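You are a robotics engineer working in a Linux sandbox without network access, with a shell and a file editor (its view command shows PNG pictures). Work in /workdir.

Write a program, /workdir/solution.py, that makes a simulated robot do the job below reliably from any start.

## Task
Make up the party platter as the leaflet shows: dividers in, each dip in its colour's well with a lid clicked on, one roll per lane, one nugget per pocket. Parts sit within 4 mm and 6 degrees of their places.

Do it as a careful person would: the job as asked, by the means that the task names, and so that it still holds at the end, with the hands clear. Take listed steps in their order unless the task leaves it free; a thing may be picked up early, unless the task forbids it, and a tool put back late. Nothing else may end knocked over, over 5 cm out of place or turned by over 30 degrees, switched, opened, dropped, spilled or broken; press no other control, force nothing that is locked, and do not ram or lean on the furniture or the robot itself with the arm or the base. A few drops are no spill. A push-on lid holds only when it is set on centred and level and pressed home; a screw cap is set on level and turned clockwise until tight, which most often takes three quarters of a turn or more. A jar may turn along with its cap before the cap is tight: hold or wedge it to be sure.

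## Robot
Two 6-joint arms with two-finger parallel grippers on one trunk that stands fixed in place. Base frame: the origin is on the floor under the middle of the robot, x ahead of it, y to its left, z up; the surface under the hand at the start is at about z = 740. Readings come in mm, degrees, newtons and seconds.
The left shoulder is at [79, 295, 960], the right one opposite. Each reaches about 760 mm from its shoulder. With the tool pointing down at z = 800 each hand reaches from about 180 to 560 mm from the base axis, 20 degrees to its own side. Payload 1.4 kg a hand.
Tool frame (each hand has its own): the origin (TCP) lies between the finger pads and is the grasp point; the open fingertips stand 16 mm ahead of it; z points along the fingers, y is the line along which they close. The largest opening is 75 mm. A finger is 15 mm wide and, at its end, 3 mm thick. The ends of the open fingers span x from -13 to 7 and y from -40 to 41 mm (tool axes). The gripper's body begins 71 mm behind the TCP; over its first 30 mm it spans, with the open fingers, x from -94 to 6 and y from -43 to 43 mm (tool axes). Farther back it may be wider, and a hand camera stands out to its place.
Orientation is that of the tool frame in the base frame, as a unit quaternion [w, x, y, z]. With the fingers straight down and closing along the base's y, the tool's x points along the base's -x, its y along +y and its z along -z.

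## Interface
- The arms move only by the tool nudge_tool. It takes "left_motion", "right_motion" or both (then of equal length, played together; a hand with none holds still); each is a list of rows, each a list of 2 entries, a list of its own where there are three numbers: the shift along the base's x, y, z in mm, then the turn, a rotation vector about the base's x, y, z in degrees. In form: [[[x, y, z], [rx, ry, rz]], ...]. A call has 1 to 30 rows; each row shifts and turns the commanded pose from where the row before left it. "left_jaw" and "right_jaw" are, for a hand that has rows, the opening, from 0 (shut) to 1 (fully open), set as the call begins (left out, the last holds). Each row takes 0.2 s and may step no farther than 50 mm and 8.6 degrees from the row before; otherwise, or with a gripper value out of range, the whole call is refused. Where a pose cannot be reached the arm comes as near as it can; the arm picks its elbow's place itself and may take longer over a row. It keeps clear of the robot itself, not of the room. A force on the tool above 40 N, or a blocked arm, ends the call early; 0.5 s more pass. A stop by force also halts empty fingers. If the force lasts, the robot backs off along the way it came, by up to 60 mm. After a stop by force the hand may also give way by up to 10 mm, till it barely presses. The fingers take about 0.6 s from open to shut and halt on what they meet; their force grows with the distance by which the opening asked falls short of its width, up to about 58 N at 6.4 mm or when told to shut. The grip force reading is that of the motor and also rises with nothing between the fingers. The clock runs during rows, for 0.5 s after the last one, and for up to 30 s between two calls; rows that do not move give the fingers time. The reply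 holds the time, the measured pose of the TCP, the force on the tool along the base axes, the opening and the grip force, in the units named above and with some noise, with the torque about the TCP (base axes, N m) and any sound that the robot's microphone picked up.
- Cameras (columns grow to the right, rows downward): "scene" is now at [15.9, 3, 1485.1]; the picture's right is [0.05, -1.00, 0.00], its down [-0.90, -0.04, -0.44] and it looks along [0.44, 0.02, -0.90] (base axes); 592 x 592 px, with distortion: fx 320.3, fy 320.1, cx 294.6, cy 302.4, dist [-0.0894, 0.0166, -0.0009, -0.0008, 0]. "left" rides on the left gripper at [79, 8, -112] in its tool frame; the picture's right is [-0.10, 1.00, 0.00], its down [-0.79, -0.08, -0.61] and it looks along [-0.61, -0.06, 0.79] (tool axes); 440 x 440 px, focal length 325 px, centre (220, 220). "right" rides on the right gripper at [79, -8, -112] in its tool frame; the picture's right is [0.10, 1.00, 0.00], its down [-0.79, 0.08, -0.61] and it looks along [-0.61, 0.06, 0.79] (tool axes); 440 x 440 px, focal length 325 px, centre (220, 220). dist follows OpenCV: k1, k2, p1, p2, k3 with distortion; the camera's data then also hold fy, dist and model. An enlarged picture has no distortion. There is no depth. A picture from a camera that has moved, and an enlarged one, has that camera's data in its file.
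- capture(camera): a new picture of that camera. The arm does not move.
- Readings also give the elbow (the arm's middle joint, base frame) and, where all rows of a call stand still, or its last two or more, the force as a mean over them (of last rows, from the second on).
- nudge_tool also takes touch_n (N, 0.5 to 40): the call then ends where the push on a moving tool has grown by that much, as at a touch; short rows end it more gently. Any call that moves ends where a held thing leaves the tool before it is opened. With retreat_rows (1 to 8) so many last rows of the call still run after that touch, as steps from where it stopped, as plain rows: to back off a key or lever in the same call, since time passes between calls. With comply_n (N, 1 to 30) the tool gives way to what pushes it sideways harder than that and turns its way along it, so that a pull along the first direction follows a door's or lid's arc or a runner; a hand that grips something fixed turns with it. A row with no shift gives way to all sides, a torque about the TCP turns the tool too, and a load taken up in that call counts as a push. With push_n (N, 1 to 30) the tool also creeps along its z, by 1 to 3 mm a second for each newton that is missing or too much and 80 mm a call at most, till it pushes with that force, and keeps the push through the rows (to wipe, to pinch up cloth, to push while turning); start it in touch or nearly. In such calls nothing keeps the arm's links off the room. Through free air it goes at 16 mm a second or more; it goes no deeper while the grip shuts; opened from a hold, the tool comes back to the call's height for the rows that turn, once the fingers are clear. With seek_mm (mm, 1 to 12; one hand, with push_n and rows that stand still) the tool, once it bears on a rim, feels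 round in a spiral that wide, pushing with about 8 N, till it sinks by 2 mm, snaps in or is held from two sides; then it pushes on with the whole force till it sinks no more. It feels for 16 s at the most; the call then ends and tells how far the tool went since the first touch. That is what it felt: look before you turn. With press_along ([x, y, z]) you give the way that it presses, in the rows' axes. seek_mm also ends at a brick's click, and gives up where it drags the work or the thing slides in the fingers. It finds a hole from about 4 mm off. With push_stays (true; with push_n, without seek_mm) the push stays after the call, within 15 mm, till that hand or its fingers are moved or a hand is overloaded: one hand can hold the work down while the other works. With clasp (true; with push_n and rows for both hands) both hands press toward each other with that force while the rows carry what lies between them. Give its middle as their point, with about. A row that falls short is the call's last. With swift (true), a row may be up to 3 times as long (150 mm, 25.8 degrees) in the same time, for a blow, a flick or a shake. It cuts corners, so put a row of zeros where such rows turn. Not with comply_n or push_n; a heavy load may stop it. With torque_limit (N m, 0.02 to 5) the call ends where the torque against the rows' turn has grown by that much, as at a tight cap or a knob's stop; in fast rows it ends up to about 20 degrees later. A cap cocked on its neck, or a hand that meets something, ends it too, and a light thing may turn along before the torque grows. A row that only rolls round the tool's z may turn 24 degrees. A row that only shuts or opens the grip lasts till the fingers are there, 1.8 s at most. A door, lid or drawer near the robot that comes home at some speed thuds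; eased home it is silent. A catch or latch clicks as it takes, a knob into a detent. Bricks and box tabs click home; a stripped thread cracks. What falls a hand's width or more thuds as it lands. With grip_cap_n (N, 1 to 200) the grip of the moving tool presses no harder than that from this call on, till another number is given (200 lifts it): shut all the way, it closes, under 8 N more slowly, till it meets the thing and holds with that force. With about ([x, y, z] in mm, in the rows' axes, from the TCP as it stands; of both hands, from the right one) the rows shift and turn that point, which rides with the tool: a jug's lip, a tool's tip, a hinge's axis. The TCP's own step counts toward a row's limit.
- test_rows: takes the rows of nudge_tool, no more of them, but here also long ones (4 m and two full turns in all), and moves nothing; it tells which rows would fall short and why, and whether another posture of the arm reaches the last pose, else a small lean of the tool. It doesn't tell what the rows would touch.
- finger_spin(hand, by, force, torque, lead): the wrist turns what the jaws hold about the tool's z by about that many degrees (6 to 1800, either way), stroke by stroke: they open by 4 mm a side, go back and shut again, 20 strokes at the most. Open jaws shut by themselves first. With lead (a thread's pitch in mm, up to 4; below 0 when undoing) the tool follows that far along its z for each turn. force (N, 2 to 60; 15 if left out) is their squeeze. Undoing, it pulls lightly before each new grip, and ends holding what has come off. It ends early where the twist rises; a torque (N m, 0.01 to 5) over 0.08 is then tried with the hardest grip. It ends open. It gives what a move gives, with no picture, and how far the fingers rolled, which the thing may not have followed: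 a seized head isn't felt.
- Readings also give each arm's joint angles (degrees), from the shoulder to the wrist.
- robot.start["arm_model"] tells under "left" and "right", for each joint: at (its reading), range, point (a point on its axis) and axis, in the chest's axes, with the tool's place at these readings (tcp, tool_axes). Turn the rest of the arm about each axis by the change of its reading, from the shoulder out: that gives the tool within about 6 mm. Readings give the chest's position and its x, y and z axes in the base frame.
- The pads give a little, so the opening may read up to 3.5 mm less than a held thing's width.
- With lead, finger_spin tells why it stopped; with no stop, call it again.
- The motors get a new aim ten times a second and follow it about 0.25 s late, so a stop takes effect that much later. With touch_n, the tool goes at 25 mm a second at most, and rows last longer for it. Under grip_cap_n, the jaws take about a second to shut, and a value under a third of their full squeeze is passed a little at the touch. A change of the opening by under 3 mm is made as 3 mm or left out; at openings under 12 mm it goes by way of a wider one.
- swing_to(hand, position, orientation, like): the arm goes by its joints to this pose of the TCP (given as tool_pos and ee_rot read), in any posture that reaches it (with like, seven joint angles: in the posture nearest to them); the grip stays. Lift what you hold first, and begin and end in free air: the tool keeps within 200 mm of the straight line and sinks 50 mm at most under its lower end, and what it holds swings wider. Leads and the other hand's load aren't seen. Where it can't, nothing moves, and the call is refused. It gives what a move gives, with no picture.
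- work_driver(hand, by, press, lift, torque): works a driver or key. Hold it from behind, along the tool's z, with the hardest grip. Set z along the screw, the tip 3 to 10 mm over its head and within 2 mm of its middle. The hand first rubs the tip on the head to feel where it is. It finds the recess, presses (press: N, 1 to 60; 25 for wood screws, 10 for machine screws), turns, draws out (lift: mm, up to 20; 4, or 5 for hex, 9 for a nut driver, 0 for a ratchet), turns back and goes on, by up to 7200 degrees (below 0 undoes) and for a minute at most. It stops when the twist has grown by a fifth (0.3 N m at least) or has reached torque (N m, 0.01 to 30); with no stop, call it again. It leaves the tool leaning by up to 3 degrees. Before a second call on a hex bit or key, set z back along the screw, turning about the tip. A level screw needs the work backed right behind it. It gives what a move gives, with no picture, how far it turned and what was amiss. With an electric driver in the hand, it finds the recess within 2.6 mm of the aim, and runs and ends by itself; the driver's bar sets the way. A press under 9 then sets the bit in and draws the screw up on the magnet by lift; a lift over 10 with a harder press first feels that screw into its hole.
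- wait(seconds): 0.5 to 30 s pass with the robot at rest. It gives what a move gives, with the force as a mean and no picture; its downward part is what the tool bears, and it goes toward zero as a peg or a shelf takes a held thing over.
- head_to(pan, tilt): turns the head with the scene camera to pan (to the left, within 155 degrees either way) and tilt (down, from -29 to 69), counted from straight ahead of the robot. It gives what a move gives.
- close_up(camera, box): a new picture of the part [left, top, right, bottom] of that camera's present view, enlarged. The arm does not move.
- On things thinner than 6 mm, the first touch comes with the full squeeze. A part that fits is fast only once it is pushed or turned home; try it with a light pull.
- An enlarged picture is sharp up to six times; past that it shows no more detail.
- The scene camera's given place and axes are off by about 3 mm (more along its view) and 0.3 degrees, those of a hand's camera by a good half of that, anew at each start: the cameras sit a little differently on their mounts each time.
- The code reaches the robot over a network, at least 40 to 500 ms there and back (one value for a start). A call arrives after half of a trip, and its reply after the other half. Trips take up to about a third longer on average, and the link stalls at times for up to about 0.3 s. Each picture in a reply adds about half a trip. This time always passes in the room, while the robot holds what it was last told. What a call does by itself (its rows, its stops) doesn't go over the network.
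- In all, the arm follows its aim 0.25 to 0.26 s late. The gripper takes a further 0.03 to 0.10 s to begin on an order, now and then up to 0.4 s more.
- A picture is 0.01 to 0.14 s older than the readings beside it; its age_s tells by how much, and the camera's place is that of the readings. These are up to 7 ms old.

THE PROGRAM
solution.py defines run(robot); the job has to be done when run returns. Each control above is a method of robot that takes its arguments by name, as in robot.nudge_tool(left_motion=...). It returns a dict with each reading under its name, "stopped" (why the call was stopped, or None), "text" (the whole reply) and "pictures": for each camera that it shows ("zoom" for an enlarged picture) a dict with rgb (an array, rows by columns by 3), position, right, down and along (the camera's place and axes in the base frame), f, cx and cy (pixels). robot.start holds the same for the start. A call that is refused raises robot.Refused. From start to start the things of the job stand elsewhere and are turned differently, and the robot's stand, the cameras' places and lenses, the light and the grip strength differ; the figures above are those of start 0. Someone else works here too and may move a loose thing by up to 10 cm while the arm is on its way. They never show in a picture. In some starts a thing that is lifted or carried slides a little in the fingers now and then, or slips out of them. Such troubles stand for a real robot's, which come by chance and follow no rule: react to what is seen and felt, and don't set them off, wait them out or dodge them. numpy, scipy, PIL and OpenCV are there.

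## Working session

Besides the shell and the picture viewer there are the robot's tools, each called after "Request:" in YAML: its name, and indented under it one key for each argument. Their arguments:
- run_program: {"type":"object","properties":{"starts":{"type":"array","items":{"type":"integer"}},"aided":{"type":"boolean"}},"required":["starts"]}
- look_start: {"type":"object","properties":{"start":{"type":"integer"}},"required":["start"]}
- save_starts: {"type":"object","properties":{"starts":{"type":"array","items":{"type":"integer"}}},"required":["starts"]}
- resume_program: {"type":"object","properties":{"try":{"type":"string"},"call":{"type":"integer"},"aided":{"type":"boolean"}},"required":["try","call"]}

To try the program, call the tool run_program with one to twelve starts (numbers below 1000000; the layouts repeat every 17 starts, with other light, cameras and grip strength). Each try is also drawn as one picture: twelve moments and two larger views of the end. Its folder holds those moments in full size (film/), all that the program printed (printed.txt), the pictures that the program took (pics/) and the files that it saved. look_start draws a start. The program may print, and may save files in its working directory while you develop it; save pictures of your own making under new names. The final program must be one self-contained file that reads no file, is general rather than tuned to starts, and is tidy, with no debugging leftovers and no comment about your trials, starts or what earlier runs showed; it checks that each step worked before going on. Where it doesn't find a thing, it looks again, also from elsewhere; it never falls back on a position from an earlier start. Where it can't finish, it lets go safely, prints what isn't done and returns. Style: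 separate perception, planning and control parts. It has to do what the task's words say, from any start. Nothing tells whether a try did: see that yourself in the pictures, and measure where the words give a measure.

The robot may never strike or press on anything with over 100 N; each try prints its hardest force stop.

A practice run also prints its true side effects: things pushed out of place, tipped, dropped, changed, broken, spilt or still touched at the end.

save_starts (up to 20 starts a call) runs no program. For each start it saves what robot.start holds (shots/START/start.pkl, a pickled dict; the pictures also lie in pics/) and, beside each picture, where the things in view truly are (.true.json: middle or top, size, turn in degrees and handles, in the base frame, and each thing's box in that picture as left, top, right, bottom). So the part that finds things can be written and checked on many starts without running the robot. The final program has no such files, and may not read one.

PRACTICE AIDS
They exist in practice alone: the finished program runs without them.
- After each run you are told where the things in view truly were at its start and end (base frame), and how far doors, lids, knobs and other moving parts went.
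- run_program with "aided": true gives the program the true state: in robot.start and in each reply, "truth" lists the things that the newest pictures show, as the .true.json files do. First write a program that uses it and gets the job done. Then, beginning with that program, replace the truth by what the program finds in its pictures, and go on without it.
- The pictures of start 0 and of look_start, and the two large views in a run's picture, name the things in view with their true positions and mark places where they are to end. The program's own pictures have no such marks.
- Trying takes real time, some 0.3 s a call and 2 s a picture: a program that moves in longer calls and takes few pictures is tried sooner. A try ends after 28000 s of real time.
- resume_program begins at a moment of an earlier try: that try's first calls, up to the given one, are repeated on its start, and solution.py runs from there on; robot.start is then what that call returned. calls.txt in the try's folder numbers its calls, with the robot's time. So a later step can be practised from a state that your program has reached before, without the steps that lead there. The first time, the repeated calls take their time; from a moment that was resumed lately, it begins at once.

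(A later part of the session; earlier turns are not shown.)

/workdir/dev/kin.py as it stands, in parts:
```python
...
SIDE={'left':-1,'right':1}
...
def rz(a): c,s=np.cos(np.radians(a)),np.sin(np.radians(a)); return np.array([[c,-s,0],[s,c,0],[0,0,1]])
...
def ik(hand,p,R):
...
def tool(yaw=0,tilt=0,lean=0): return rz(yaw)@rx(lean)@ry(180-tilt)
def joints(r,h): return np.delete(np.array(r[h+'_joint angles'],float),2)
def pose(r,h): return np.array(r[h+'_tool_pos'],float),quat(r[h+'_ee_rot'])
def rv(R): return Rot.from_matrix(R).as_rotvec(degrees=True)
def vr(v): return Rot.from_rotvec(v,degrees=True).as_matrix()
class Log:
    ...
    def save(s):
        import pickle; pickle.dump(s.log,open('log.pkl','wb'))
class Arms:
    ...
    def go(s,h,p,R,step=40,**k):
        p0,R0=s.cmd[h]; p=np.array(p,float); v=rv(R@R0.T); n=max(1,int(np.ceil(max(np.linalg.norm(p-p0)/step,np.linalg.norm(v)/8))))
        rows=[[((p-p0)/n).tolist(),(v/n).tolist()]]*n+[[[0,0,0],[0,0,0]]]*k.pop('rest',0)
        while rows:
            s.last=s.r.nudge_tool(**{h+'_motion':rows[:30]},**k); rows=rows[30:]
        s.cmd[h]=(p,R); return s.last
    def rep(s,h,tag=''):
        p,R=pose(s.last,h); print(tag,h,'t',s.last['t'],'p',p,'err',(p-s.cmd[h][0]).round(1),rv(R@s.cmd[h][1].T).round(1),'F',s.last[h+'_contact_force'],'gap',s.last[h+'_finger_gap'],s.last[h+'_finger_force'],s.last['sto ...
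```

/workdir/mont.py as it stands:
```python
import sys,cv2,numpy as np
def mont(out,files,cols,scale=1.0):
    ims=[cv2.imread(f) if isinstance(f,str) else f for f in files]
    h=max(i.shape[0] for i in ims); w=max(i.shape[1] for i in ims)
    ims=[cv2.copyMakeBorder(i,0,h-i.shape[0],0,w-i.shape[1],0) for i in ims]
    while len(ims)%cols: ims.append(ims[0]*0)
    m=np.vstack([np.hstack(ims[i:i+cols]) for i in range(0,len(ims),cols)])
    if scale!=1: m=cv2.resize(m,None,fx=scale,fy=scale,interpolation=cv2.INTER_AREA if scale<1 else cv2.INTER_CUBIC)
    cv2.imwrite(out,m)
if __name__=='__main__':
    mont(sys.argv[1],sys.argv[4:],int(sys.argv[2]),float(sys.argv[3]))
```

```bash
cd /workdir; R=runs/003_start0; ls $R; grep left $R/printed.txt | sed 's/ gap.*//; s/left t [0-9.]* //' | awk 'NR<=8 || NR>22'; python3 mont.py tmp/a.png 4 0.9 $(ls $R/pics/*left.png | sed -n 2,13p)
```

```text
calls.txt
film
film.png
log.pkl
pics
printed.txt
solution.py
0 p [362.  -26.8 855.3] err [-0.2 -1.3  2.5] [-0.1 -0.4 -0. ] F [-0.2, 0.4, -1.3]
1 p [266.7  35.9 893.3] err [-0.1  1.9 -0.6] [0.3 0.2 0.6] F [1.3, -1.0, -0.4]
2 p [329.2  14.9 891. ] err [-2.1  0.8  1.6] [-0.3 -0.2  0.5] F [-2.0, 2.4, -0.2]
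3 p [360.3  29.7 854.2] err [-0.9  0.6 -1.7] [ 0.4  0.2 -0.1] F [2.1, -0.7, -0.4]
4 p [280.5 108.9 929.1] err [ 1.6  0.2 -0.7] [ 0.2 -0.  -0.1] F [1.1, -1.0, -0.4]
5 p [247.   56.2 966.4] err [-1.2 -0.1  0.6] [-0.   0.1 -0.1] F [-0.8, 0.4, -1.1]
6 p [363.7 -21.8 875.8] err [ 0.4 -0.7  4.2] [-0.2 -0.5 -0.4] F [-0.2, -0.1, 1.3]
7 p [338.5 -12.6 850. ] err [-0.3  0.2 -0.1] [-0.1  0.7  0.3] F [2.0, -1.6, -0.6]
base p [379.7  31.8 833.1] err [-0.3  1.8  3.1] [-0.3  0.2 -0.3] F [-1.8, 2.3, -0.2]
ax0 1 p [381.5  31.  833. ] err [0.5 1.  3. ] [-0.3  0.1 -0.1] F [-8.0, 6.5, -0.4]
ax0 1 p [381.5  30.3 833. ] err [-0.5  0.3  3. ] [-0.5 -0.  -0.3] F [-1.7, 1.9, 0.1]
ax0 1 p [382.4  29.3 832.2] err [-0.6 -0.7  2.2] [-0.5  0.1 -0.3] F [-7.3, 7.0, 0.3]
ax0 1 p [383.1  29.4 832.4] err [-0.9 -0.6  2.4] [-0.6 -0.  -0.3] F [-1.4, 1.7, 0.4]
ax0 -1 p [383.1  29.4 832.4] err [ 0.1 -0.6  2.4] [-0.6 -0.  -0.3] F [-2.3, 2.4, -0.2]
ax0 -1 p [382.6  28.9 832.1] err [ 0.6 -1.1  2.1] [-0.6 -0.  -0.3] F [4.0, -1.9, 0.6]
ax0 -1 p [381.   30.2 830.9] err [0.  0.2 0.9] [-0.2  0.3 -0.3] F [1.6, -0.6, -0.5]
ax0 -1 p [380.2  29.6 830.9] err [ 0.2 -0.4  0.9] [-0.2  0.3 -0.3] F [1.1, 0.1, 0.2]
ax0 -1 p [379.   30.8 829.8] err [ 0.   0.8 -0.2] [-0.   0.5 -0.3] F [2.5, -1.5, 0.6]
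ax0 -1 p [377.6  30.9 829.3] err [-0.4  0.9 -0.7] [-0.   0.6 -0.3] F [2.2, -1.3, -0.3]
ax0 3 p [379.3  29.7 831.2] err [-1.7 -0.3  1.2] [-0.2  0.3 -0.3] F [-0.7, 1.6, 0.0]
ax0 3 p [382.   28.2 833.3] err [-2.  -1.8  3.3] [-0.3  0.2 -0.2] F [-7.8, 5.8, -0.4]
ax0 -3 p [380.7  28.5 831.9] err [-0.3 -1.5  1.9] [-0.3  0.3 -0.3] F [2.6, -1.2, 0.3]
ax0 -3 p [376.8  31.  828.7] err [-1.2  1.  -1.3] [ 0.   0.7 -0.2] F [2.7, -1.5, -1.0]
ax1 1 p [376.8  31.1 829.1] err [-1.2  0.1 -0.9] [ 0.   0.7 -0.2] F [7.9, -6.0, -1.2]
ax1 1 p [375.8  32.1 829.3] err [-2.2  0.1 -0.7] [ 0.   0.7 -0.2] F [2.1, -1.1, -0.1]
ax1 1 p [376.1  32.6 829.3] err [-1.9 -0.4 -0.7] [ 0.   0.7 -0.1] F [2.6, -2.4, 0.7]
ax1 1 p [375.8  33.8 829.8] err [-2.2 -0.2 -0.2] [ 0.   0.7 -0.1] F [1.7, -2.8, -0.6]
ax1 -1 p [375.6  33.9 829.5] err [-2.4  0.9 -0.5] [ 0.   0.7 -0.1] F [-3.0, 2.7, -1.1]
ax1 -1 p [376.2  32.5 830.4] err [-1.8  0.5  0.4] [-0.   0.6 -0.1] F [-0.3, 0.3, -0.4]
ax1 -1 p [377.1  30.6 832.1] err [-0.9 -0.4  2.1] [-0.3  0.2 -0.1] F [-1.4, 1.0, 0.5]
ax1 -1 p [377.3  30.2 832.2] err [-0.7  0.2  2.2] [-0.3  0.2 -0.1] F [-1.6, 1.0, 0.4]
ax1 -1 p [377.5  29.3 833.2] err [-0.5  0.3  3.2] [-0.5  0.1 -0.3] F [-6.2, 6.5, -1.4]
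ax1 -1 p [378.3  28.5 833. ] err [0.3 0.5 3. ] [-0.5  0.1 -0.3] F [-7.4, 6.3, 0.3]
ax1 3 p [379.   30.2 832. ] err [ 1.  -0.8  2. ] [-0.5  0.1 -0.1] F [-1.4, 0.0, -0.6]
ax1 3 p [376.2  32.4 829.3] err [-1.8 -1.6 -0.7] [-0.   0.6 -0. ] F [2.3, -1.7, -0.1]
ax1 -3 p [376.5  30.8 830. ] err [-1.5 -0.2  0. ] [-0.2  0.4 -0.2] F [1.0, -0.1, 0.0]
ax1 -3 p [378.7  27.5 833.3] err [ 0.7 -0.5  3.3] [-0.6 -0.  -0.2] F [-1.6, 1.8, 0.3]
ax2 1 p [378.5  27.8 834. ] err [ 0.5 -0.2  3. ] [-0.6 -0.  -0.2] F [-0.9, 1.4, -0.6]
ax2 1 p [378.1  28.1 834.1] err [0.1 0.1 2.1] [-0.5  0.1 -0.2] F [-2.2, 1.5, 0.2]
ax2 1 p [377.8  28.5 834.3] err [-0.2  0.5  1.3] [-0.3  0.2 -0.1] F [-0.3, 0.0, 0.2]
ax2 1 p [378.   30.  834.8] err [0.  2.  0.8] [-0.2  0.3 -0.1] F [-4.7, 3.6, -1.9]
ax2 -1 p [377.4  28.3 834.7] err [-0.6  0.3  1.7] [-0.3  0.3 -0.1] F [1.4, -0.2, 0.4]
ax2 -1 p [377.5  28.3 834.5] err [-0.5  0.3  2.5] [-0.3  0.3 -0.1] F [0.3, 0.4, 0.6]
ax2 -1 p [377.2  28.  834.4] err [-0.8  0.   3.4] [-0.3  0.3 -0.1] F [-0.3, 2.5, -0.4]
ax2 -1 p [377.1  27.6 833.9] err [-0.9 -0.4  3.9] [-0.3  0.3 -0.1] F [-5.7, 5.1, 0.3]
ax2 -1 p [377.4  27.1 833.8] err [-0.6 -0.9  4.8] [-0.3  0.1 -0.2] F [-1.8, 2.5, 0.4]
ax2 -1 p [378.1  27.1 832.5] err [ 0.1 -0.9  4.5] [-0.3  0.1 -0.2] F [-1.2, 1.1, 0.3]
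ax2 3 p [377.4  27.7 833.3] err [-0.6 -0.3  2.3] [-0.3  0.2 -0.2] F [-2.3, 1.5, -1.2]
ax2 3 p [377.4  27.7 834.3] err [-0.6 -0.3  0.3] [-0.2  0.3 -0.1] F [-1.2, 0.6, -0.1]
ax2 -3 p [377.9  27.5 833.2] err [-0.1 -0.5  2.2] [-0.4  0.2 -0.1] F [0.9, -0.1, 0.2]
ax2 -3 p [378.3  27.3 832.9] err [ 0.3 -0.7  4.9] [-0.5  0.1 -0.1] F [-0.8, 1.1, 0.7]
wait p [378.2  27.3 832.9] err [ 0.2 -0.7  4.9] [-0.5  0.1 -0.1] F [-0.8, 0.7, 1.2]
```

View /workdir/tmp/a.png

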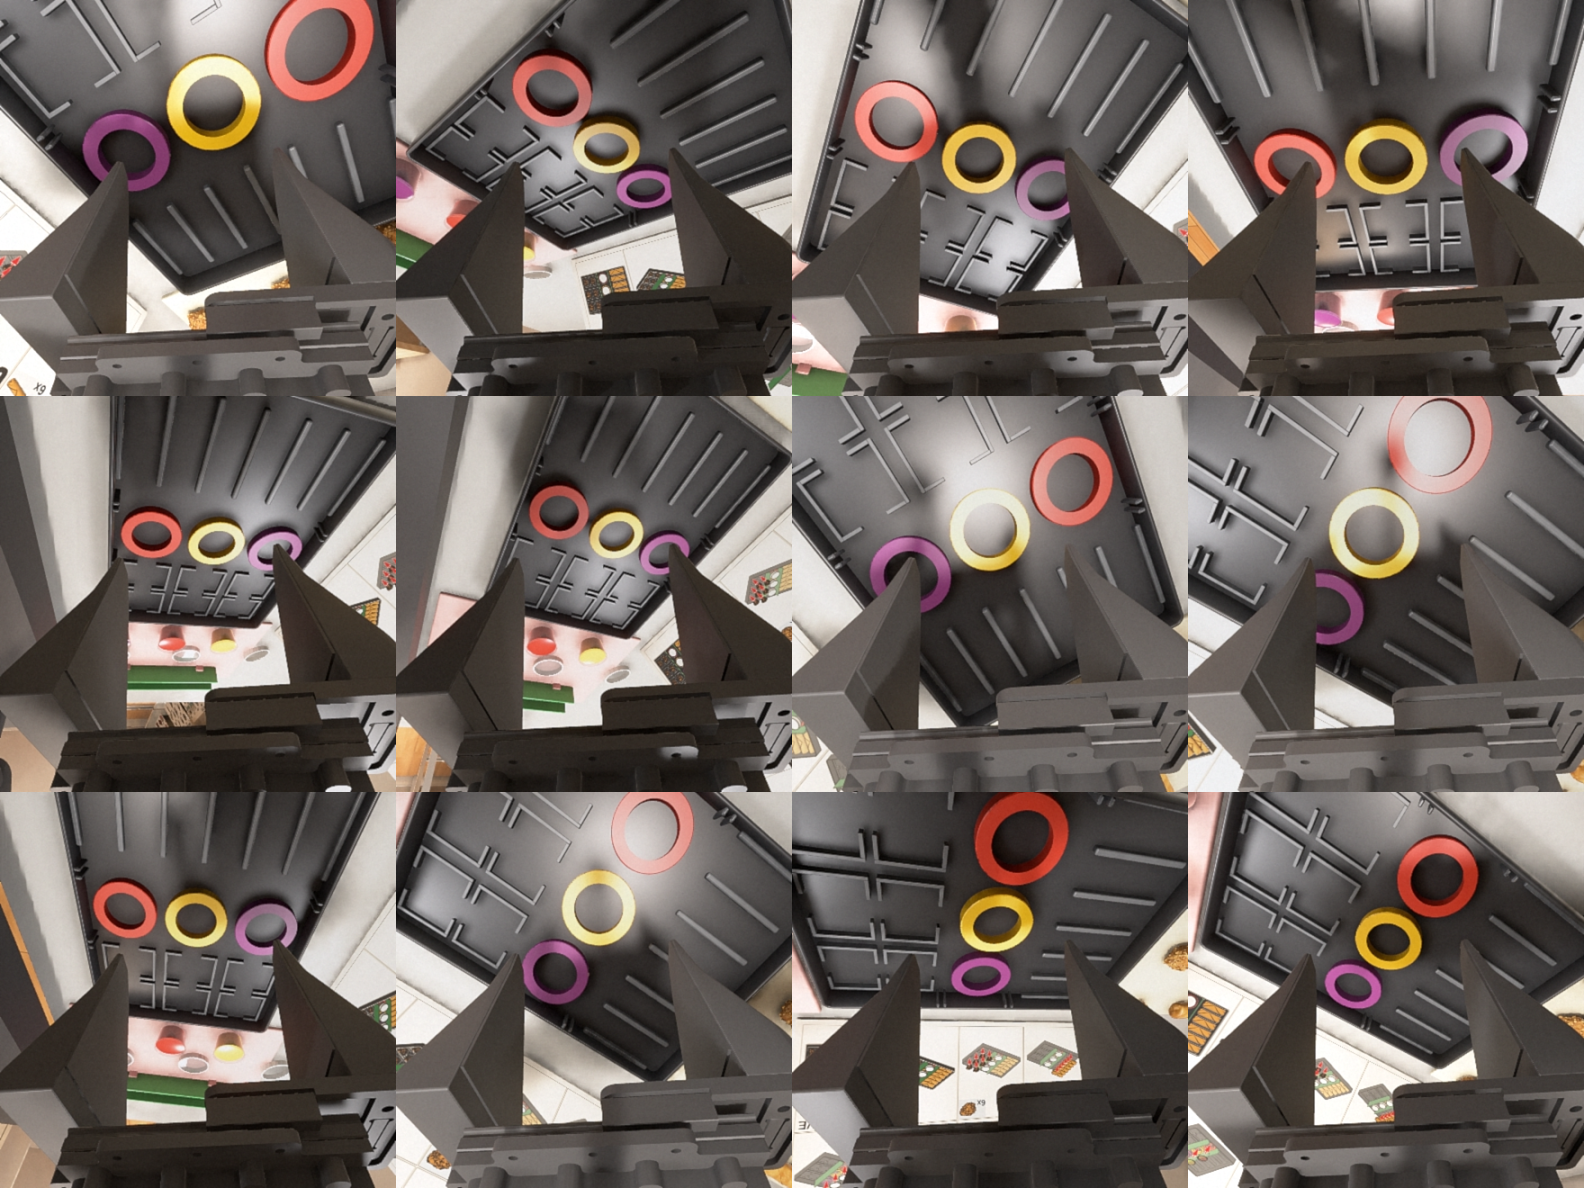

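```bash
cd /workdir; cat > dev/a1.py <<'E'
import sys; sys.path.insert(0,'dev')
from kin import *
import pickle
np.set_printoptions(precision=2,suppress=True,linewidth=200,floatmode='fixed',sign=' ')
L=pickle.load(open(sys.argv[1]+'/log.pkl','rb'))
h=sys.argv[2]
p,R=pose(L[0][2],h); qc0=ik(h,p,R); qm0=qc0
for n,k,o in L[1:]:
    if n=='nudge_tool' and h+'_motion' in k:
        for d,v in k[h+'_motion']: p=p+d; R=vr(v)@R
        qc=ik(h,p,R); qm=(ik(h,*pose(o,h))+joints(o,h))/2
        print('dq',np.round(qc-qc0,1).clip(-9,9),'err',qm-qc); qc0=qc
E
python3 dev/a1.py runs/003_start0 left | head -52
```

```text
dq [-9.00  1.20 -9.00  9.00  0.40 -9.00] err [-0.53 -0.47  0.56 -0.17  0.50 -0.37]
dq [ 9.00  9.00 -4.00 -9.00 -1.90  9.00] err [ 0.21 -0.31 -0.07  0.02  0.17  0.16]
dq [ 8.90 -9.00  9.00 -9.00  1.70 -9.00] err [-0.20  0.01  0.12  0.26  0.17  0.37]
dq [ 0.50  9.00 -9.00  9.00  7.30 -9.00] err [ 0.03 -0.93  1.16 -0.48 -0.14  0.53]
dq [-5.30 -9.00  9.00 -9.00 -9.00 -9.00] err [ 0.10  0.27 -0.03  0.17  0.17 -0.08]
dq [-2.20 -9.00  9.00 -9.00 -0.50  9.00] err [-0.17  0.41 -0.24 -0.01  0.08 -0.32]
dq [ 9.00  9.00 -9.00  9.00  9.00  9.00] err [ 0.18 -0.15  0.02  0.14 -0.11  0.05]
dq [-9.00  9.00 -9.00  0.80 -9.00  9.00] err [ 0.07 -0.33 -0.47  0.46  0.14 -0.36]
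dq [ 3.30 -2.50  7.30 -8.60  6.10 -9.00] err [-0.20  0.24 -0.22  0.32 -0.50  0.15]
dq [ 1.90 -9.00 -3.30  9.00  4.60 -9.00] err [-0.10  0.82 -1.08  0.76  0.00  0.09]
dq [-4.20  9.00 -9.00  2.20 -6.90  9.00] err [ 0.09  0.40 -0.20  0.32  0.12 -0.32]
dq [ 9.00 -0.10  2.40 -1.70  9.00  2.90] err [-0.03 -0.37 -0.17 -0.16 -0.43 -0.32]
dq [-7.80 -9.00  9.00 -9.00 -9.00  9.00] err [ 0.37  0.51 -0.58  0.43  0.43 -0.00]
dq [ 7.10 -5.60  1.70  2.20  8.40 -9.00] err [ 0.03  0.66 -0.73  0.41 -0.33  0.25]
dq [-7.80  9.00 -7.60  4.30 -0.00  9.00] err [ 0.13 -0.33  0.37 -0.36 -0.06 -0.56]
dq [-4.20 -9.00  9.00 -9.00 -9.00 -9.00] err [ 0.44  0.47 -0.63  0.66  0.36  0.31]
dq [-9.00  9.00 -9.00  9.00 -9.00  9.00] err [ 0.14 -0.39  0.33 -0.10  0.04 -0.33]
dq [ 9.00 -9.00  3.60  7.00  9.00  9.00] err [-0.03  0.18  0.05 -0.23 -0.24 -0.09]
dq [-9.00 -9.00  9.00 -9.00 -8.60 -9.00] err [ 0.05  0.32 -0.53  0.70  0.04  0.03]
dq [-9.00 -5.60  0.80  7.50 -9.00 -9.00] err [ 0.27  0.35 -0.26  0.12  0.37  0.34]
dq [ 9.00  9.00 -9.00  9.00  9.00  9.00] err [-0.02  0.23 -0.99  0.74 -0.51 -0.29]
dq [-9.00 -1.60 -2.50 -1.50 -9.00  9.00] err [ 0.16  0.52 -0.62  0.51  0.11 -0.44]
dq [ 9.00 -9.00  9.00 -9.00  9.00  9.00] err [-0.16  0.21 -0.47  0.48 -0.35 -0.57]
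dq [-9.00  5.30 -9.00  9.00 -0.30 -9.00] err [-0.43 -0.34 -0.18  0.38 -0.48 -0.45]
dq [ 3.60  9.00 -9.00 -9.00  0.00  3.60] err [-0.26 -0.58  0.32  0.18 -0.38 -0.55]
dq [-0.10  0.20 -0.40  0.20  0.00 -0.10] err [-0.26 -0.40  0.05  0.22 -0.35 -0.44]
dq [-0.10  0.20 -0.40  0.20  0.00 -0.10] err [-0.10 -0.62  0.39 -0.08 -0.38 -0.39]
dq [-0.10  0.20 -0.40  0.20  0.00 -0.10] err [ 0.03 -0.37  0.11  0.06 -0.40 -0.31]
dq [-0.10  0.20 -0.40  0.20  0.00 -0.10] err [ 0.01 -0.60  0.49 -0.22 -0.43 -0.28]
dq [ 0.10 -0.20  0.40 -0.20  0.00  0.10] err [-0.06 -0.40  0.13 -0.06 -0.43 -0.35]
dq [ 0.10 -0.20  0.40 -0.20  0.00  0.10] err [-0.05 -0.20 -0.15  0.02 -0.43 -0.34]
dq [ 0.10 -0.20  0.40 -0.20  0.00  0.10] err [-0.10  0.03 -0.19  0.26 -0.35 -0.39]
dq [ 0.10 -0.20  0.40 -0.20  0.00  0.10] err [-0.07  0.14 -0.49  0.44 -0.36 -0.36]
dq [ 0.10 -0.20  0.40 -0.20  0.00  0.10] err [-0.16  0.31 -0.43  0.50 -0.36 -0.45]
dq [ 0.10 -0.20  0.40 -0.20  0.00  0.10] err [-0.14  0.38 -0.38  0.53 -0.39 -0.44]
dq [-0.20  0.60 -1.10  0.50  0.00 -0.20] err [ 0.04 -0.21  0.12  0.18 -0.36 -0.20]
dq [-0.20  0.60 -1.10  0.50  0.00 -0.20] err [ 0.23 -0.43  0.03  0.31 -0.38 -0.01]
dq [ 0.20 -0.60  1.10 -0.50  0.00  0.20] err [ 0.03  0.07 -0.54  0.49 -0.41 -0.21]
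dq [ 0.20 -0.60  1.10 -0.50  0.00  0.20] err [-0.13  0.37 -0.23  0.44 -0.41 -0.32]
dq [-0.10 -0.20  0.30 -0.10  0.00 -0.10] err [-0.04  0.40 -0.36  0.49 -0.41 -0.23]
dq [-0.10 -0.20  0.30 -0.10  0.00 -0.10] err [-0.00  0.27 -0.19  0.49 -0.41 -0.19]
dq [-0.10 -0.20  0.30 -0.10  0.00 -0.10] err [ 0.06  0.41 -0.44  0.61 -0.41 -0.12]
dq [-0.10 -0.20  0.30 -0.10  0.00 -0.10] err [ 0.06  0.18 -0.18  0.53 -0.41 -0.07]
dq [ 0.10  0.20 -0.30  0.10  0.00  0.10] err [-0.04  0.06  0.11  0.41 -0.41 -0.16]
dq [ 0.10  0.20 -0.30  0.10  0.00  0.10] err [-0.03 -0.01  0.03  0.36 -0.39 -0.20]
dq [ 0.10  0.20 -0.30  0.10  0.00  0.10] err [-0.02 -0.27 -0.01  0.25 -0.38 -0.19]
dq [ 0.10  0.20 -0.30  0.10  0.00  0.10] err [-0.10 -0.38  0.12  0.17 -0.38 -0.28]
dq [ 0.10  0.20 -0.30  0.10  0.00  0.10] err [-0.12 -0.56  0.22  0.13 -0.40 -0.41]
dq [ 0.10  0.20 -0.30  0.10  0.00  0.10] err [-0.21 -0.47  0.11  0.10 -0.40 -0.45]
dq [-0.30 -0.50  0.80 -0.40  0.00 -0.30] err [-0.13 -0.04 -0.40  0.28 -0.40 -0.25]
dq [-0.30 -0.50  0.80 -0.40  0.00 -0.30] err [ 0.17  0.38 -0.46  0.51 -0.39  0.10]
dq [ 0.30  0.50 -0.80  0.40  0.00  0.30] err [-0.00 -0.03  0.11  0.12 -0.38 -0.19]
```

```bash
cd /workdir; cat > dev/vis.py <<'E'
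import numpy as np,cv2,json
def load(path):
    d=json.load(open(path.replace('.png','.json'))); d={k:(np.array(v) if isinstance(v,list) else v) for k,v in d.items()}
    d['rgb']=cv2.imread(path)[...,::-1].copy(); return d
def proj(c,P):
    d=np.asarray(P,float)-c['position']; z=d@c['along']; x=d@c['right']/z; y=d@c['down']/z
    if 'dist' in c:
        k1,k2,p1,p2,k3=c['dist']; r=x*x+y*y; g=1+k1*r+k2*r*r
        x,y=x*g+2*p1*x*y+p2*(r+2*x*x), y*g+p1*(r+2*y*y)+2*p2*x*y
    return np.stack([c['f']*x+c['cx'],c.get('fy',c['f'])*y+c['cy']],-1)
def ortho(c,x0,x1,y0,y1,z,s):
    X,Y=np.meshgrid(np.arange(x1,x0,-1/s),np.arange(y1,y0,-1/s),indexing='ij')
    uv=proj(c,np.stack([X,Y,X*0+z],-1)).astype(np.float32)-.5
    return cv2.remap(c['rgb'],uv[...,0],uv[...,1],cv2.INTER_CUBIC)
E
cat > dev/a2.py <<'E'
import sys; sys.path.insert(0,'dev')
from vis import *
cs=[load(f'runs/002_start0/pics/{i:03d}_zoom.png') for i in (8,9,10,11,12)]
s=4.5
out=None
for c in cs:
    o=ortho(c,350-135,350+135,-16-180,-16+180,750,s)
    m=cv2.erode((o.sum(2)>0).astype(np.uint8),np.ones((9,9)))>0
    if out is None: out=o
    else: out[m]=o[m]
out=(255*(out/255.)**0.7).astype(np.uint8)
for x in range(-130,131,10):
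    cv2.line(out,(0,int((135-x)*s)),(12,int((135-x)*s)),(255,0,0)); cv2.putText(out,str(x),(12,int((135-x)*s)+4),0,.4,(255,0,0))
for y in range(-170,171,10):
    cv2.line(out,(int((180-y)*s),0),(int((180-y)*s),12),(255,0,0)); cv2.putText(out,str(y),(int((180-y)*s)-12,24),0,.4,(255,0,0))
cv2.imwrite('tmp/a.png',out[...,::-1])
E
python3 dev/a2.py
```

```text
(no output)
```

View /workdir/tmp/a.png

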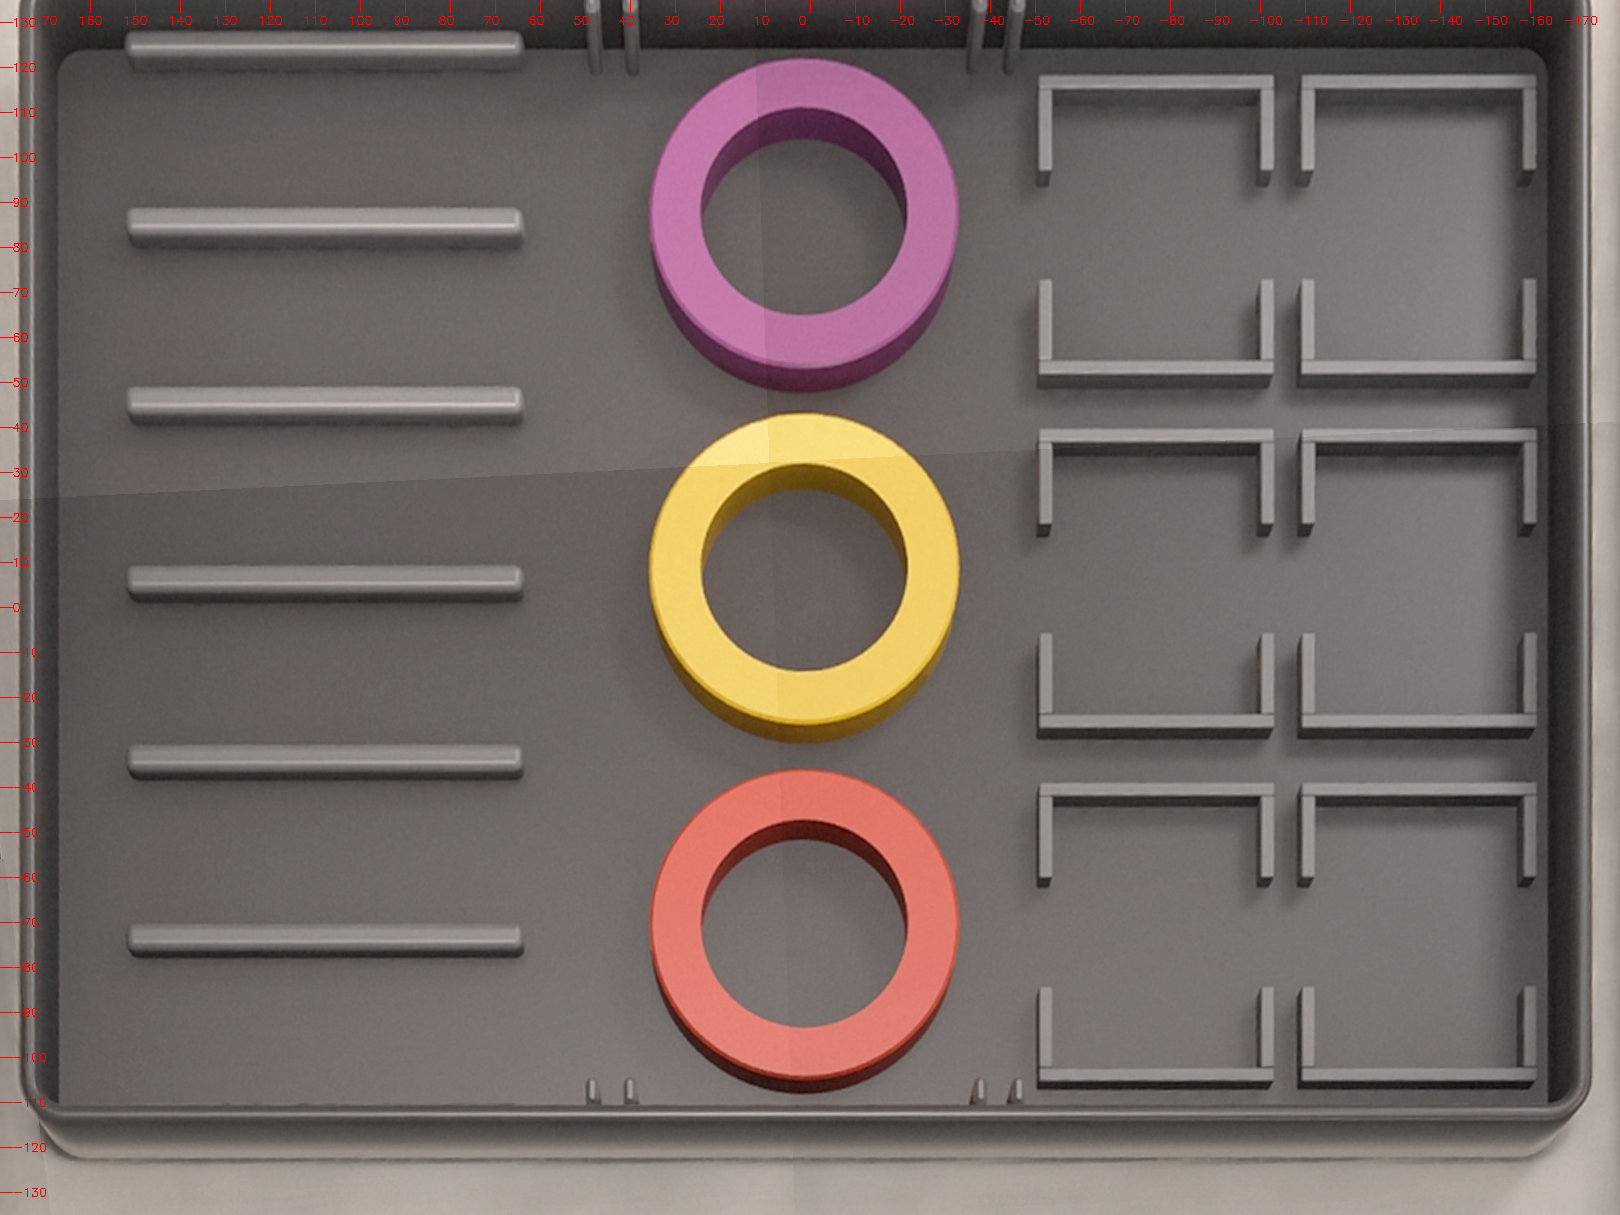

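```bash
cd /workdir; cat > dev/e2.py <<'E'
def run(robot):
    robot=Log(robot); A=Arms(robot); out=open('out.txt','w')
    park={'left':[300,480,1000],'right':[300,-480,1000]}
    for h in SIDE: A.go(h,park[h],tool())
    def zoom(cam,P,half):
        c=robot.capture(camera=cam)['pictures'][cam]; u=proj(c,np.array(P,float))
        robot.close_up(camera=cam,box=[int(u[0]-half),int(u[1]-half),int(u[0]+half),int(u[1]+half)])
    # finger silhouettes
    for h in SIDE:
        s=SIDE[h]
        A.go(h,[430,-s*480,850],tool(-s*10,-10))
        for j in (1,.66,.33,0):
            A.go(h,*A.cmd[h],rest=4,**{h+'_jaw':j}); robot.capture(camera=h)
        A.go(h,park[h],tool(),**{h+'_jaw':1})
    h='left'
    # gripper from above
    A.go(h,[450,100,1050],tool(-0,60)); A.go(h,[520,60,1100],tool(0,115),rest=2); A.rep(h); zoom('scene',A.cmd[h][0]-A.cmd[h][1][:,2]*60,75)
    A.go(h,*A.cmd[h],rest=4,left_jaw=0); zoom('scene',A.cmd[h][0]-A.cmd[h][1][:,2]*60,75)
    A.go(h,[520,60,1100],tool(0,115)@rz(90),rest=2); A.rep(h); zoom('scene',A.cmd[h][0]-A.cmd[h][1][:,2]*60,75)
    A.go(h,[520,60,1100],tool(0,115),left_jaw=1); A.go(h,[450,100,1050],tool(0,60)); A.go(h,park[h],tool())
    h='right'
    A.go(h,[330,-100,950],tool())
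    A.go(h,[450,-80,830],tool(0,10),rest=2); robot.capture(camera=h); robot.close_up(camera=h,box=[140,120,300,280])
    A.go(h,[470,-120,860],tool(0,-5),rest=2); robot.capture(camera=h); robot.close_up(camera=h,box=[130,200,250,320])
    A.go(h,[400,-100,900],tool(90,0),rest=2); robot.capture(camera=h)
    A.go(h,[470,-60,810],tool(90,0),rest=2); robot.capture(camera=h); robot.close_up(camera=h,box=[140,120,300,280])
    A.go(h,[470,-60,900],tool(90,0)); A.go(h,[480,-240,900],tool(90,0)); A.go(h,[500,-290,830],tool(90,10),rest=2); robot.capture(camera=h)
    A.go(h,[350,-300,900],tool(0,0)); A.go(h,[340,-300,820],tool(0,0),rest=2); robot.capture(camera=h); robot.close_up(camera=h,box=[120,100,320,300])
    A.go(h,[300,-250,900],tool(0,-20),rest=2); robot.capture(camera=h)
    A.go(h,[260,-250,950],tool(0,-50),rest=2); A.rep(h); robot.capture(camera=h)
    A.go(h,[300,-200,850],tool(0,-45),rest=2); A.rep(h); robot.capture(camera=h)
    A.go(h,[300,-240,900],tool(0,0),rest=2)
    for yaw in (0,45,90,-90):
        for x in (260,240,220,200,180):
            p0,R0=A.cmd[h]
            o=robot.test_rows(right_motion=[[[0,0,0],rv(tool(yaw)@R0.T).tolist()],[[0,0,-135],[0,0,0]],[[x-p0[0],0,0],[0,0,0]]])
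            print(yaw,x,ik(h,np.array([x,-240,765.]),tool(yaw)).round(),o['text'][:400],file=out)
    print(o.keys(),file=out)
    A.go(h,park[h],tool())
    out.close(); robot.save()
E
(cat dev/kin.py; sed -n '/^def proj/,/^def ortho/p' dev/vis.py | head -n -1; cat dev/e2.py) > solution.py
```

```text
(no output)
```

Request:
run_program:
  starts: [0]

```text
start 0: the program ran to its end; ended at 72 s after 83 calls; force stops 0; side effects: none; picture: runs/004_start0/film.png
truly, at the start (base frame, mm): party platter middle [350.0, -16.0, 755.0], turned -90.0 degrees; platter divider middle [345.0, -393.0, 767.0], turned -90.0 degrees; platter divider middle [345.0, -439.0, 767.0], turned -90.0 degrees; golden spring roll middle [177.0, 400.0, 760.0], turned 90.0 degrees; golden spring roll middle [239.0, 393.0, 760.0], turned 90.0 degrees; golden spring roll middle [316.0, 351.0, 760.0], turned -89.0 degrees; golden spring roll middle [374.0, 357.0, 760.0], turned -93.0 degrees; golden spring roll middle [432.0, 351.0, 760.0], turned -88.0 degrees; golden spring roll middle [490.0, 357.0, 760.0], turned -91.0 degrees; golden nugget middle [217.0, 282.0, 759.0], turned -3.0 degrees; golden nugget middle [254.0, 195.0, 759.0], turned -100.0 degrees; golden nugget middle [316.0, 220.0, 759.0], turned 92.0 degrees; golden nugget middle [374.0, 228.0, 759.0], turned -87.0 degrees; golden nugget middle [626.0, 238.0, 751.0], turned -133.0 degrees; golden nugget middle [490.0, 228.0, 759.0], turned -94.0 degrees; chilli dip cup middle [335.0, -239.0, 764.0], turned -90.0 degrees
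truly, at the end (base frame, mm): party platter middle [350.0, -16.0, 755.0], turned -90.0 degrees; platter divider middle [345.0, -393.0, 767.0], turned -90.0 degrees; platter divider middle [345.0, -439.0, 767.0], turned -90.0 degrees; golden spring roll middle [177.0, 400.0, 760.0], turned 90.0 degrees; golden spring roll middle [239.0, 393.0, 760.0], turned 90.0 degrees; golden spring roll middle [316.0, 351.0, 760.0], turned -89.0 degrees; golden spring roll middle [374.0, 357.0, 760.0], turned -93.0 degrees; golden spring roll middle [432.0, 351.0, 760.0], turned -88.0 degrees; golden spring roll middle [490.0, 357.0, 760.0], turned -91.0 degrees; golden nugget middle [217.0, 282.0, 759.0], turned -3.0 degrees; golden nugget middle [254.0, 195.0, 759.0], turned -100.0 degrees; golden nugget middle [316.0, 220.0, 759.0], turned 92.0 degrees; golden nugget middle [374.0, 228.0, 759.0], turned -87.0 degrees; golden nugget middle [626.0, 238.0, 751.0], turned -133.0 degrees; golden nugget middle [490.0, 228.0, 759.0], turned -94.0 degrees; chilli dip cup middle [335.0, -239.0, 764.0], turned -90.0 degrees
 left t 30.3 p [ 517.5   62.  1099.7] err [-2.5  2.  -0.3] [-0.3 -0.   0. ] F [-2.0, 0.7, 0.3] gap 75.0 0.0 None
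 left t 34.7 p [ 520.7   61.5 1101.5] err [0.7 1.5 1.5] [-30.7   0.5 -14.2] F [-1.6, 2.6, 1.6] gap 0.0 44.5 None
 right t 65.6 p [ 283.4 -250.1  919.2] err [ 23.4  -0.1 -30.8] [ -0.4 -18.2   0. ] F [-4.6, -0.8, -0.8] gap 75.0 0.1 None
 right t 67.2 p [ 323.9 -200.2  819. ] err [ 23.9  -0.2 -31. ] [ -0.  -17.8   0.3] F [-1.2, -0.8, 0.0] gap 75.0 0.0 None
```

```bash
cd /workdir; R=runs/004_start0; cat $R/out.txt | cut -c1-330; ls $R/pics/*.png | xargs -n1 basename | tr '\n' ' '; F=($(ls $R/pics/*.png | tail -n +4)); python3 mont.py tmp/a.png 4 1 ${F[@]:0:8}; python3 mont.py tmp/b.png 3 1 ${F[9]} ${F[11]} ${F[13]};  python3 mont.py tmp/c.png 4 0.8 ${F[@]:14}
```

```text
0 260 [ 14.  19. 139.  22.  90.  14.] right hand would fall short: row 3 (row 3: the arm would meet the robot's body; short by 16.0 mm and 0.0 degrees; no clear posture reaches the last pose from here; it does with the tool turned by [-10.0, 11.0, -3.0] degrees about the base axes)
0 240 [ 15.  16. 144.  20.  90.  15.] right hand would fall short: row 3 (row 3: the arm would meet the robot's body; short by 36.0 mm and 0.0 degrees; no clear posture reaches the last pose from here; it does with the tool turned by [-20.0, 21.0, -7.0] degrees about the base axes)
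0 220 [ 16.  12. 149.  19.  90.  16.] right hand would fall short: row 3 (row 3: the arm would meet the robot's body; short by 56.0 mm and 0.0 degrees; no clear posture reaches the last pose from here; it does with the tool turned by [0.0, 30.0, 0.0] degrees about the base axes)
0 200 [ 18.   9. 153.  18.  90.  18.] right hand would fall short: row 3 (row 3: the arm would meet the robot's body; short by 76.0 mm and 0.0 degrees; no clear posture reaches the last pose from here)
0 180 [ 20.   6. 157.  17.  90.  20.] right hand would fall short: row 3 (row 3: the arm would meet the robot's body; short by 96.0 mm and 0.0 degrees; no clear posture reaches the last pose from here)
45 260 [ 22.  18. 140.  22.  90. -23.] every row is in reach
45 240 [ 23.  15. 145.  20.  90. -22.] every row is in reach
45 220 [ 25.  12. 149.  19.  90. -20.] right hand would fall short: row 3 (row 3: the arm would meet the robot's body; short by 16.0 mm and 0.0 degrees; no clear posture reaches the last pose from here; it does with the tool turned by [-11.0, 11.0, 0.0] degrees about the base axes)
45 200 [ 28.   9. 153.  18.  90. -17.] right hand would fall short: row 3 (row 3: the arm would meet the robot's body; short by 36.0 mm and 0.0 degrees; no clear posture reaches the last pose from here; it does with the tool turned by [-21.0, 21.0, 0.0] degrees about the base axes)
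45 180 [ 31.   6. 157.  17.  90. -14.] right hand would fall short: row 3 (row 3: the arm would meet the robot's body; short by 56.0 mm and 0.0 degrees; no clear posture reaches the last pose from here; it does with the tool turned by [-1.0, 29.0, 7.0] degrees about the base axes)
90 260 [ 27.  15. 146.  20.  90. -63.] every row is in reach
90 240 [ 30.  12. 150.  18.  90. -60.] every row is in reach
90 220 [ 33.   9. 154.  17.  90. -57.] every row is in reach
90 200 [ 37.   6. 158.  17.  90. -53.] right hand would fall short: row 3 (row 3: the arm would meet the robot's body; short by 5.0 mm and 0.0 degrees; no clear posture reaches the last pose from here; it does with the tool turned by [-11.0, 10.0, 3.0] degrees about the base axes)
90 180 [ 41.   3. 161.  16.  90. -49.] right hand would fall short: row 3 (row 3: the arm would meet the robot's body; short by 25.0 mm and 0.0 degrees; no clear posture reaches the last pose from here; it does with the tool turned by [0.0, 29.0, 9.0] degrees about the base axes)
-90 260 [  5.  10. 152.  18.  90.  95.] every row is in reach
-90 240 [  5.   7. 156.  17.  90.  95.] every row is in reach
-90 220 [  6.   3. 161.  16.  90.  96.] every row is in reach
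-90 200 [  7.  -1. 165.  16.  90.  97.] right hand would fall short: row 3 (row 3: the arm would meet the robot's body; short by 5.0 mm and 0.0 degrees; no clear posture reaches the last pose from here; it does with the tool turned by [0.0, 14.0, -5.0] degrees about the base axes)
-90 180 [  8.  -6. 169.  17.  90.  98.] right hand would fall short: row 3 (row 3: the arm would meet the robot's body; short by 25.0 mm and 0.0 degrees; no clear posture reaches the last pose from here; it does with the tool turned by [0.0, 29.0, -9.0] degrees about the base axes)
dict_keys(['stopped', 'text', 'right hand would fall short', 'pictures'])
000_left.png 000_right.png 000_scene.png 006_left.png 008_left.png 011_left.png 013_left.png 018_right.png 020_right.png 022_right.png 025_right.png 030_scene.png 031_zoom.png 033_scene.png 034_zoom.png 036_scene.png 037_zoom.png 045_right.png 046_zoom.png 048_right.png 049_zoom.png 052_right.png 054_right.png 055_zoom.png 060_right.png 063_right.png 064_zoom.png 067_right.png 069_right.png 071_right.png 
```

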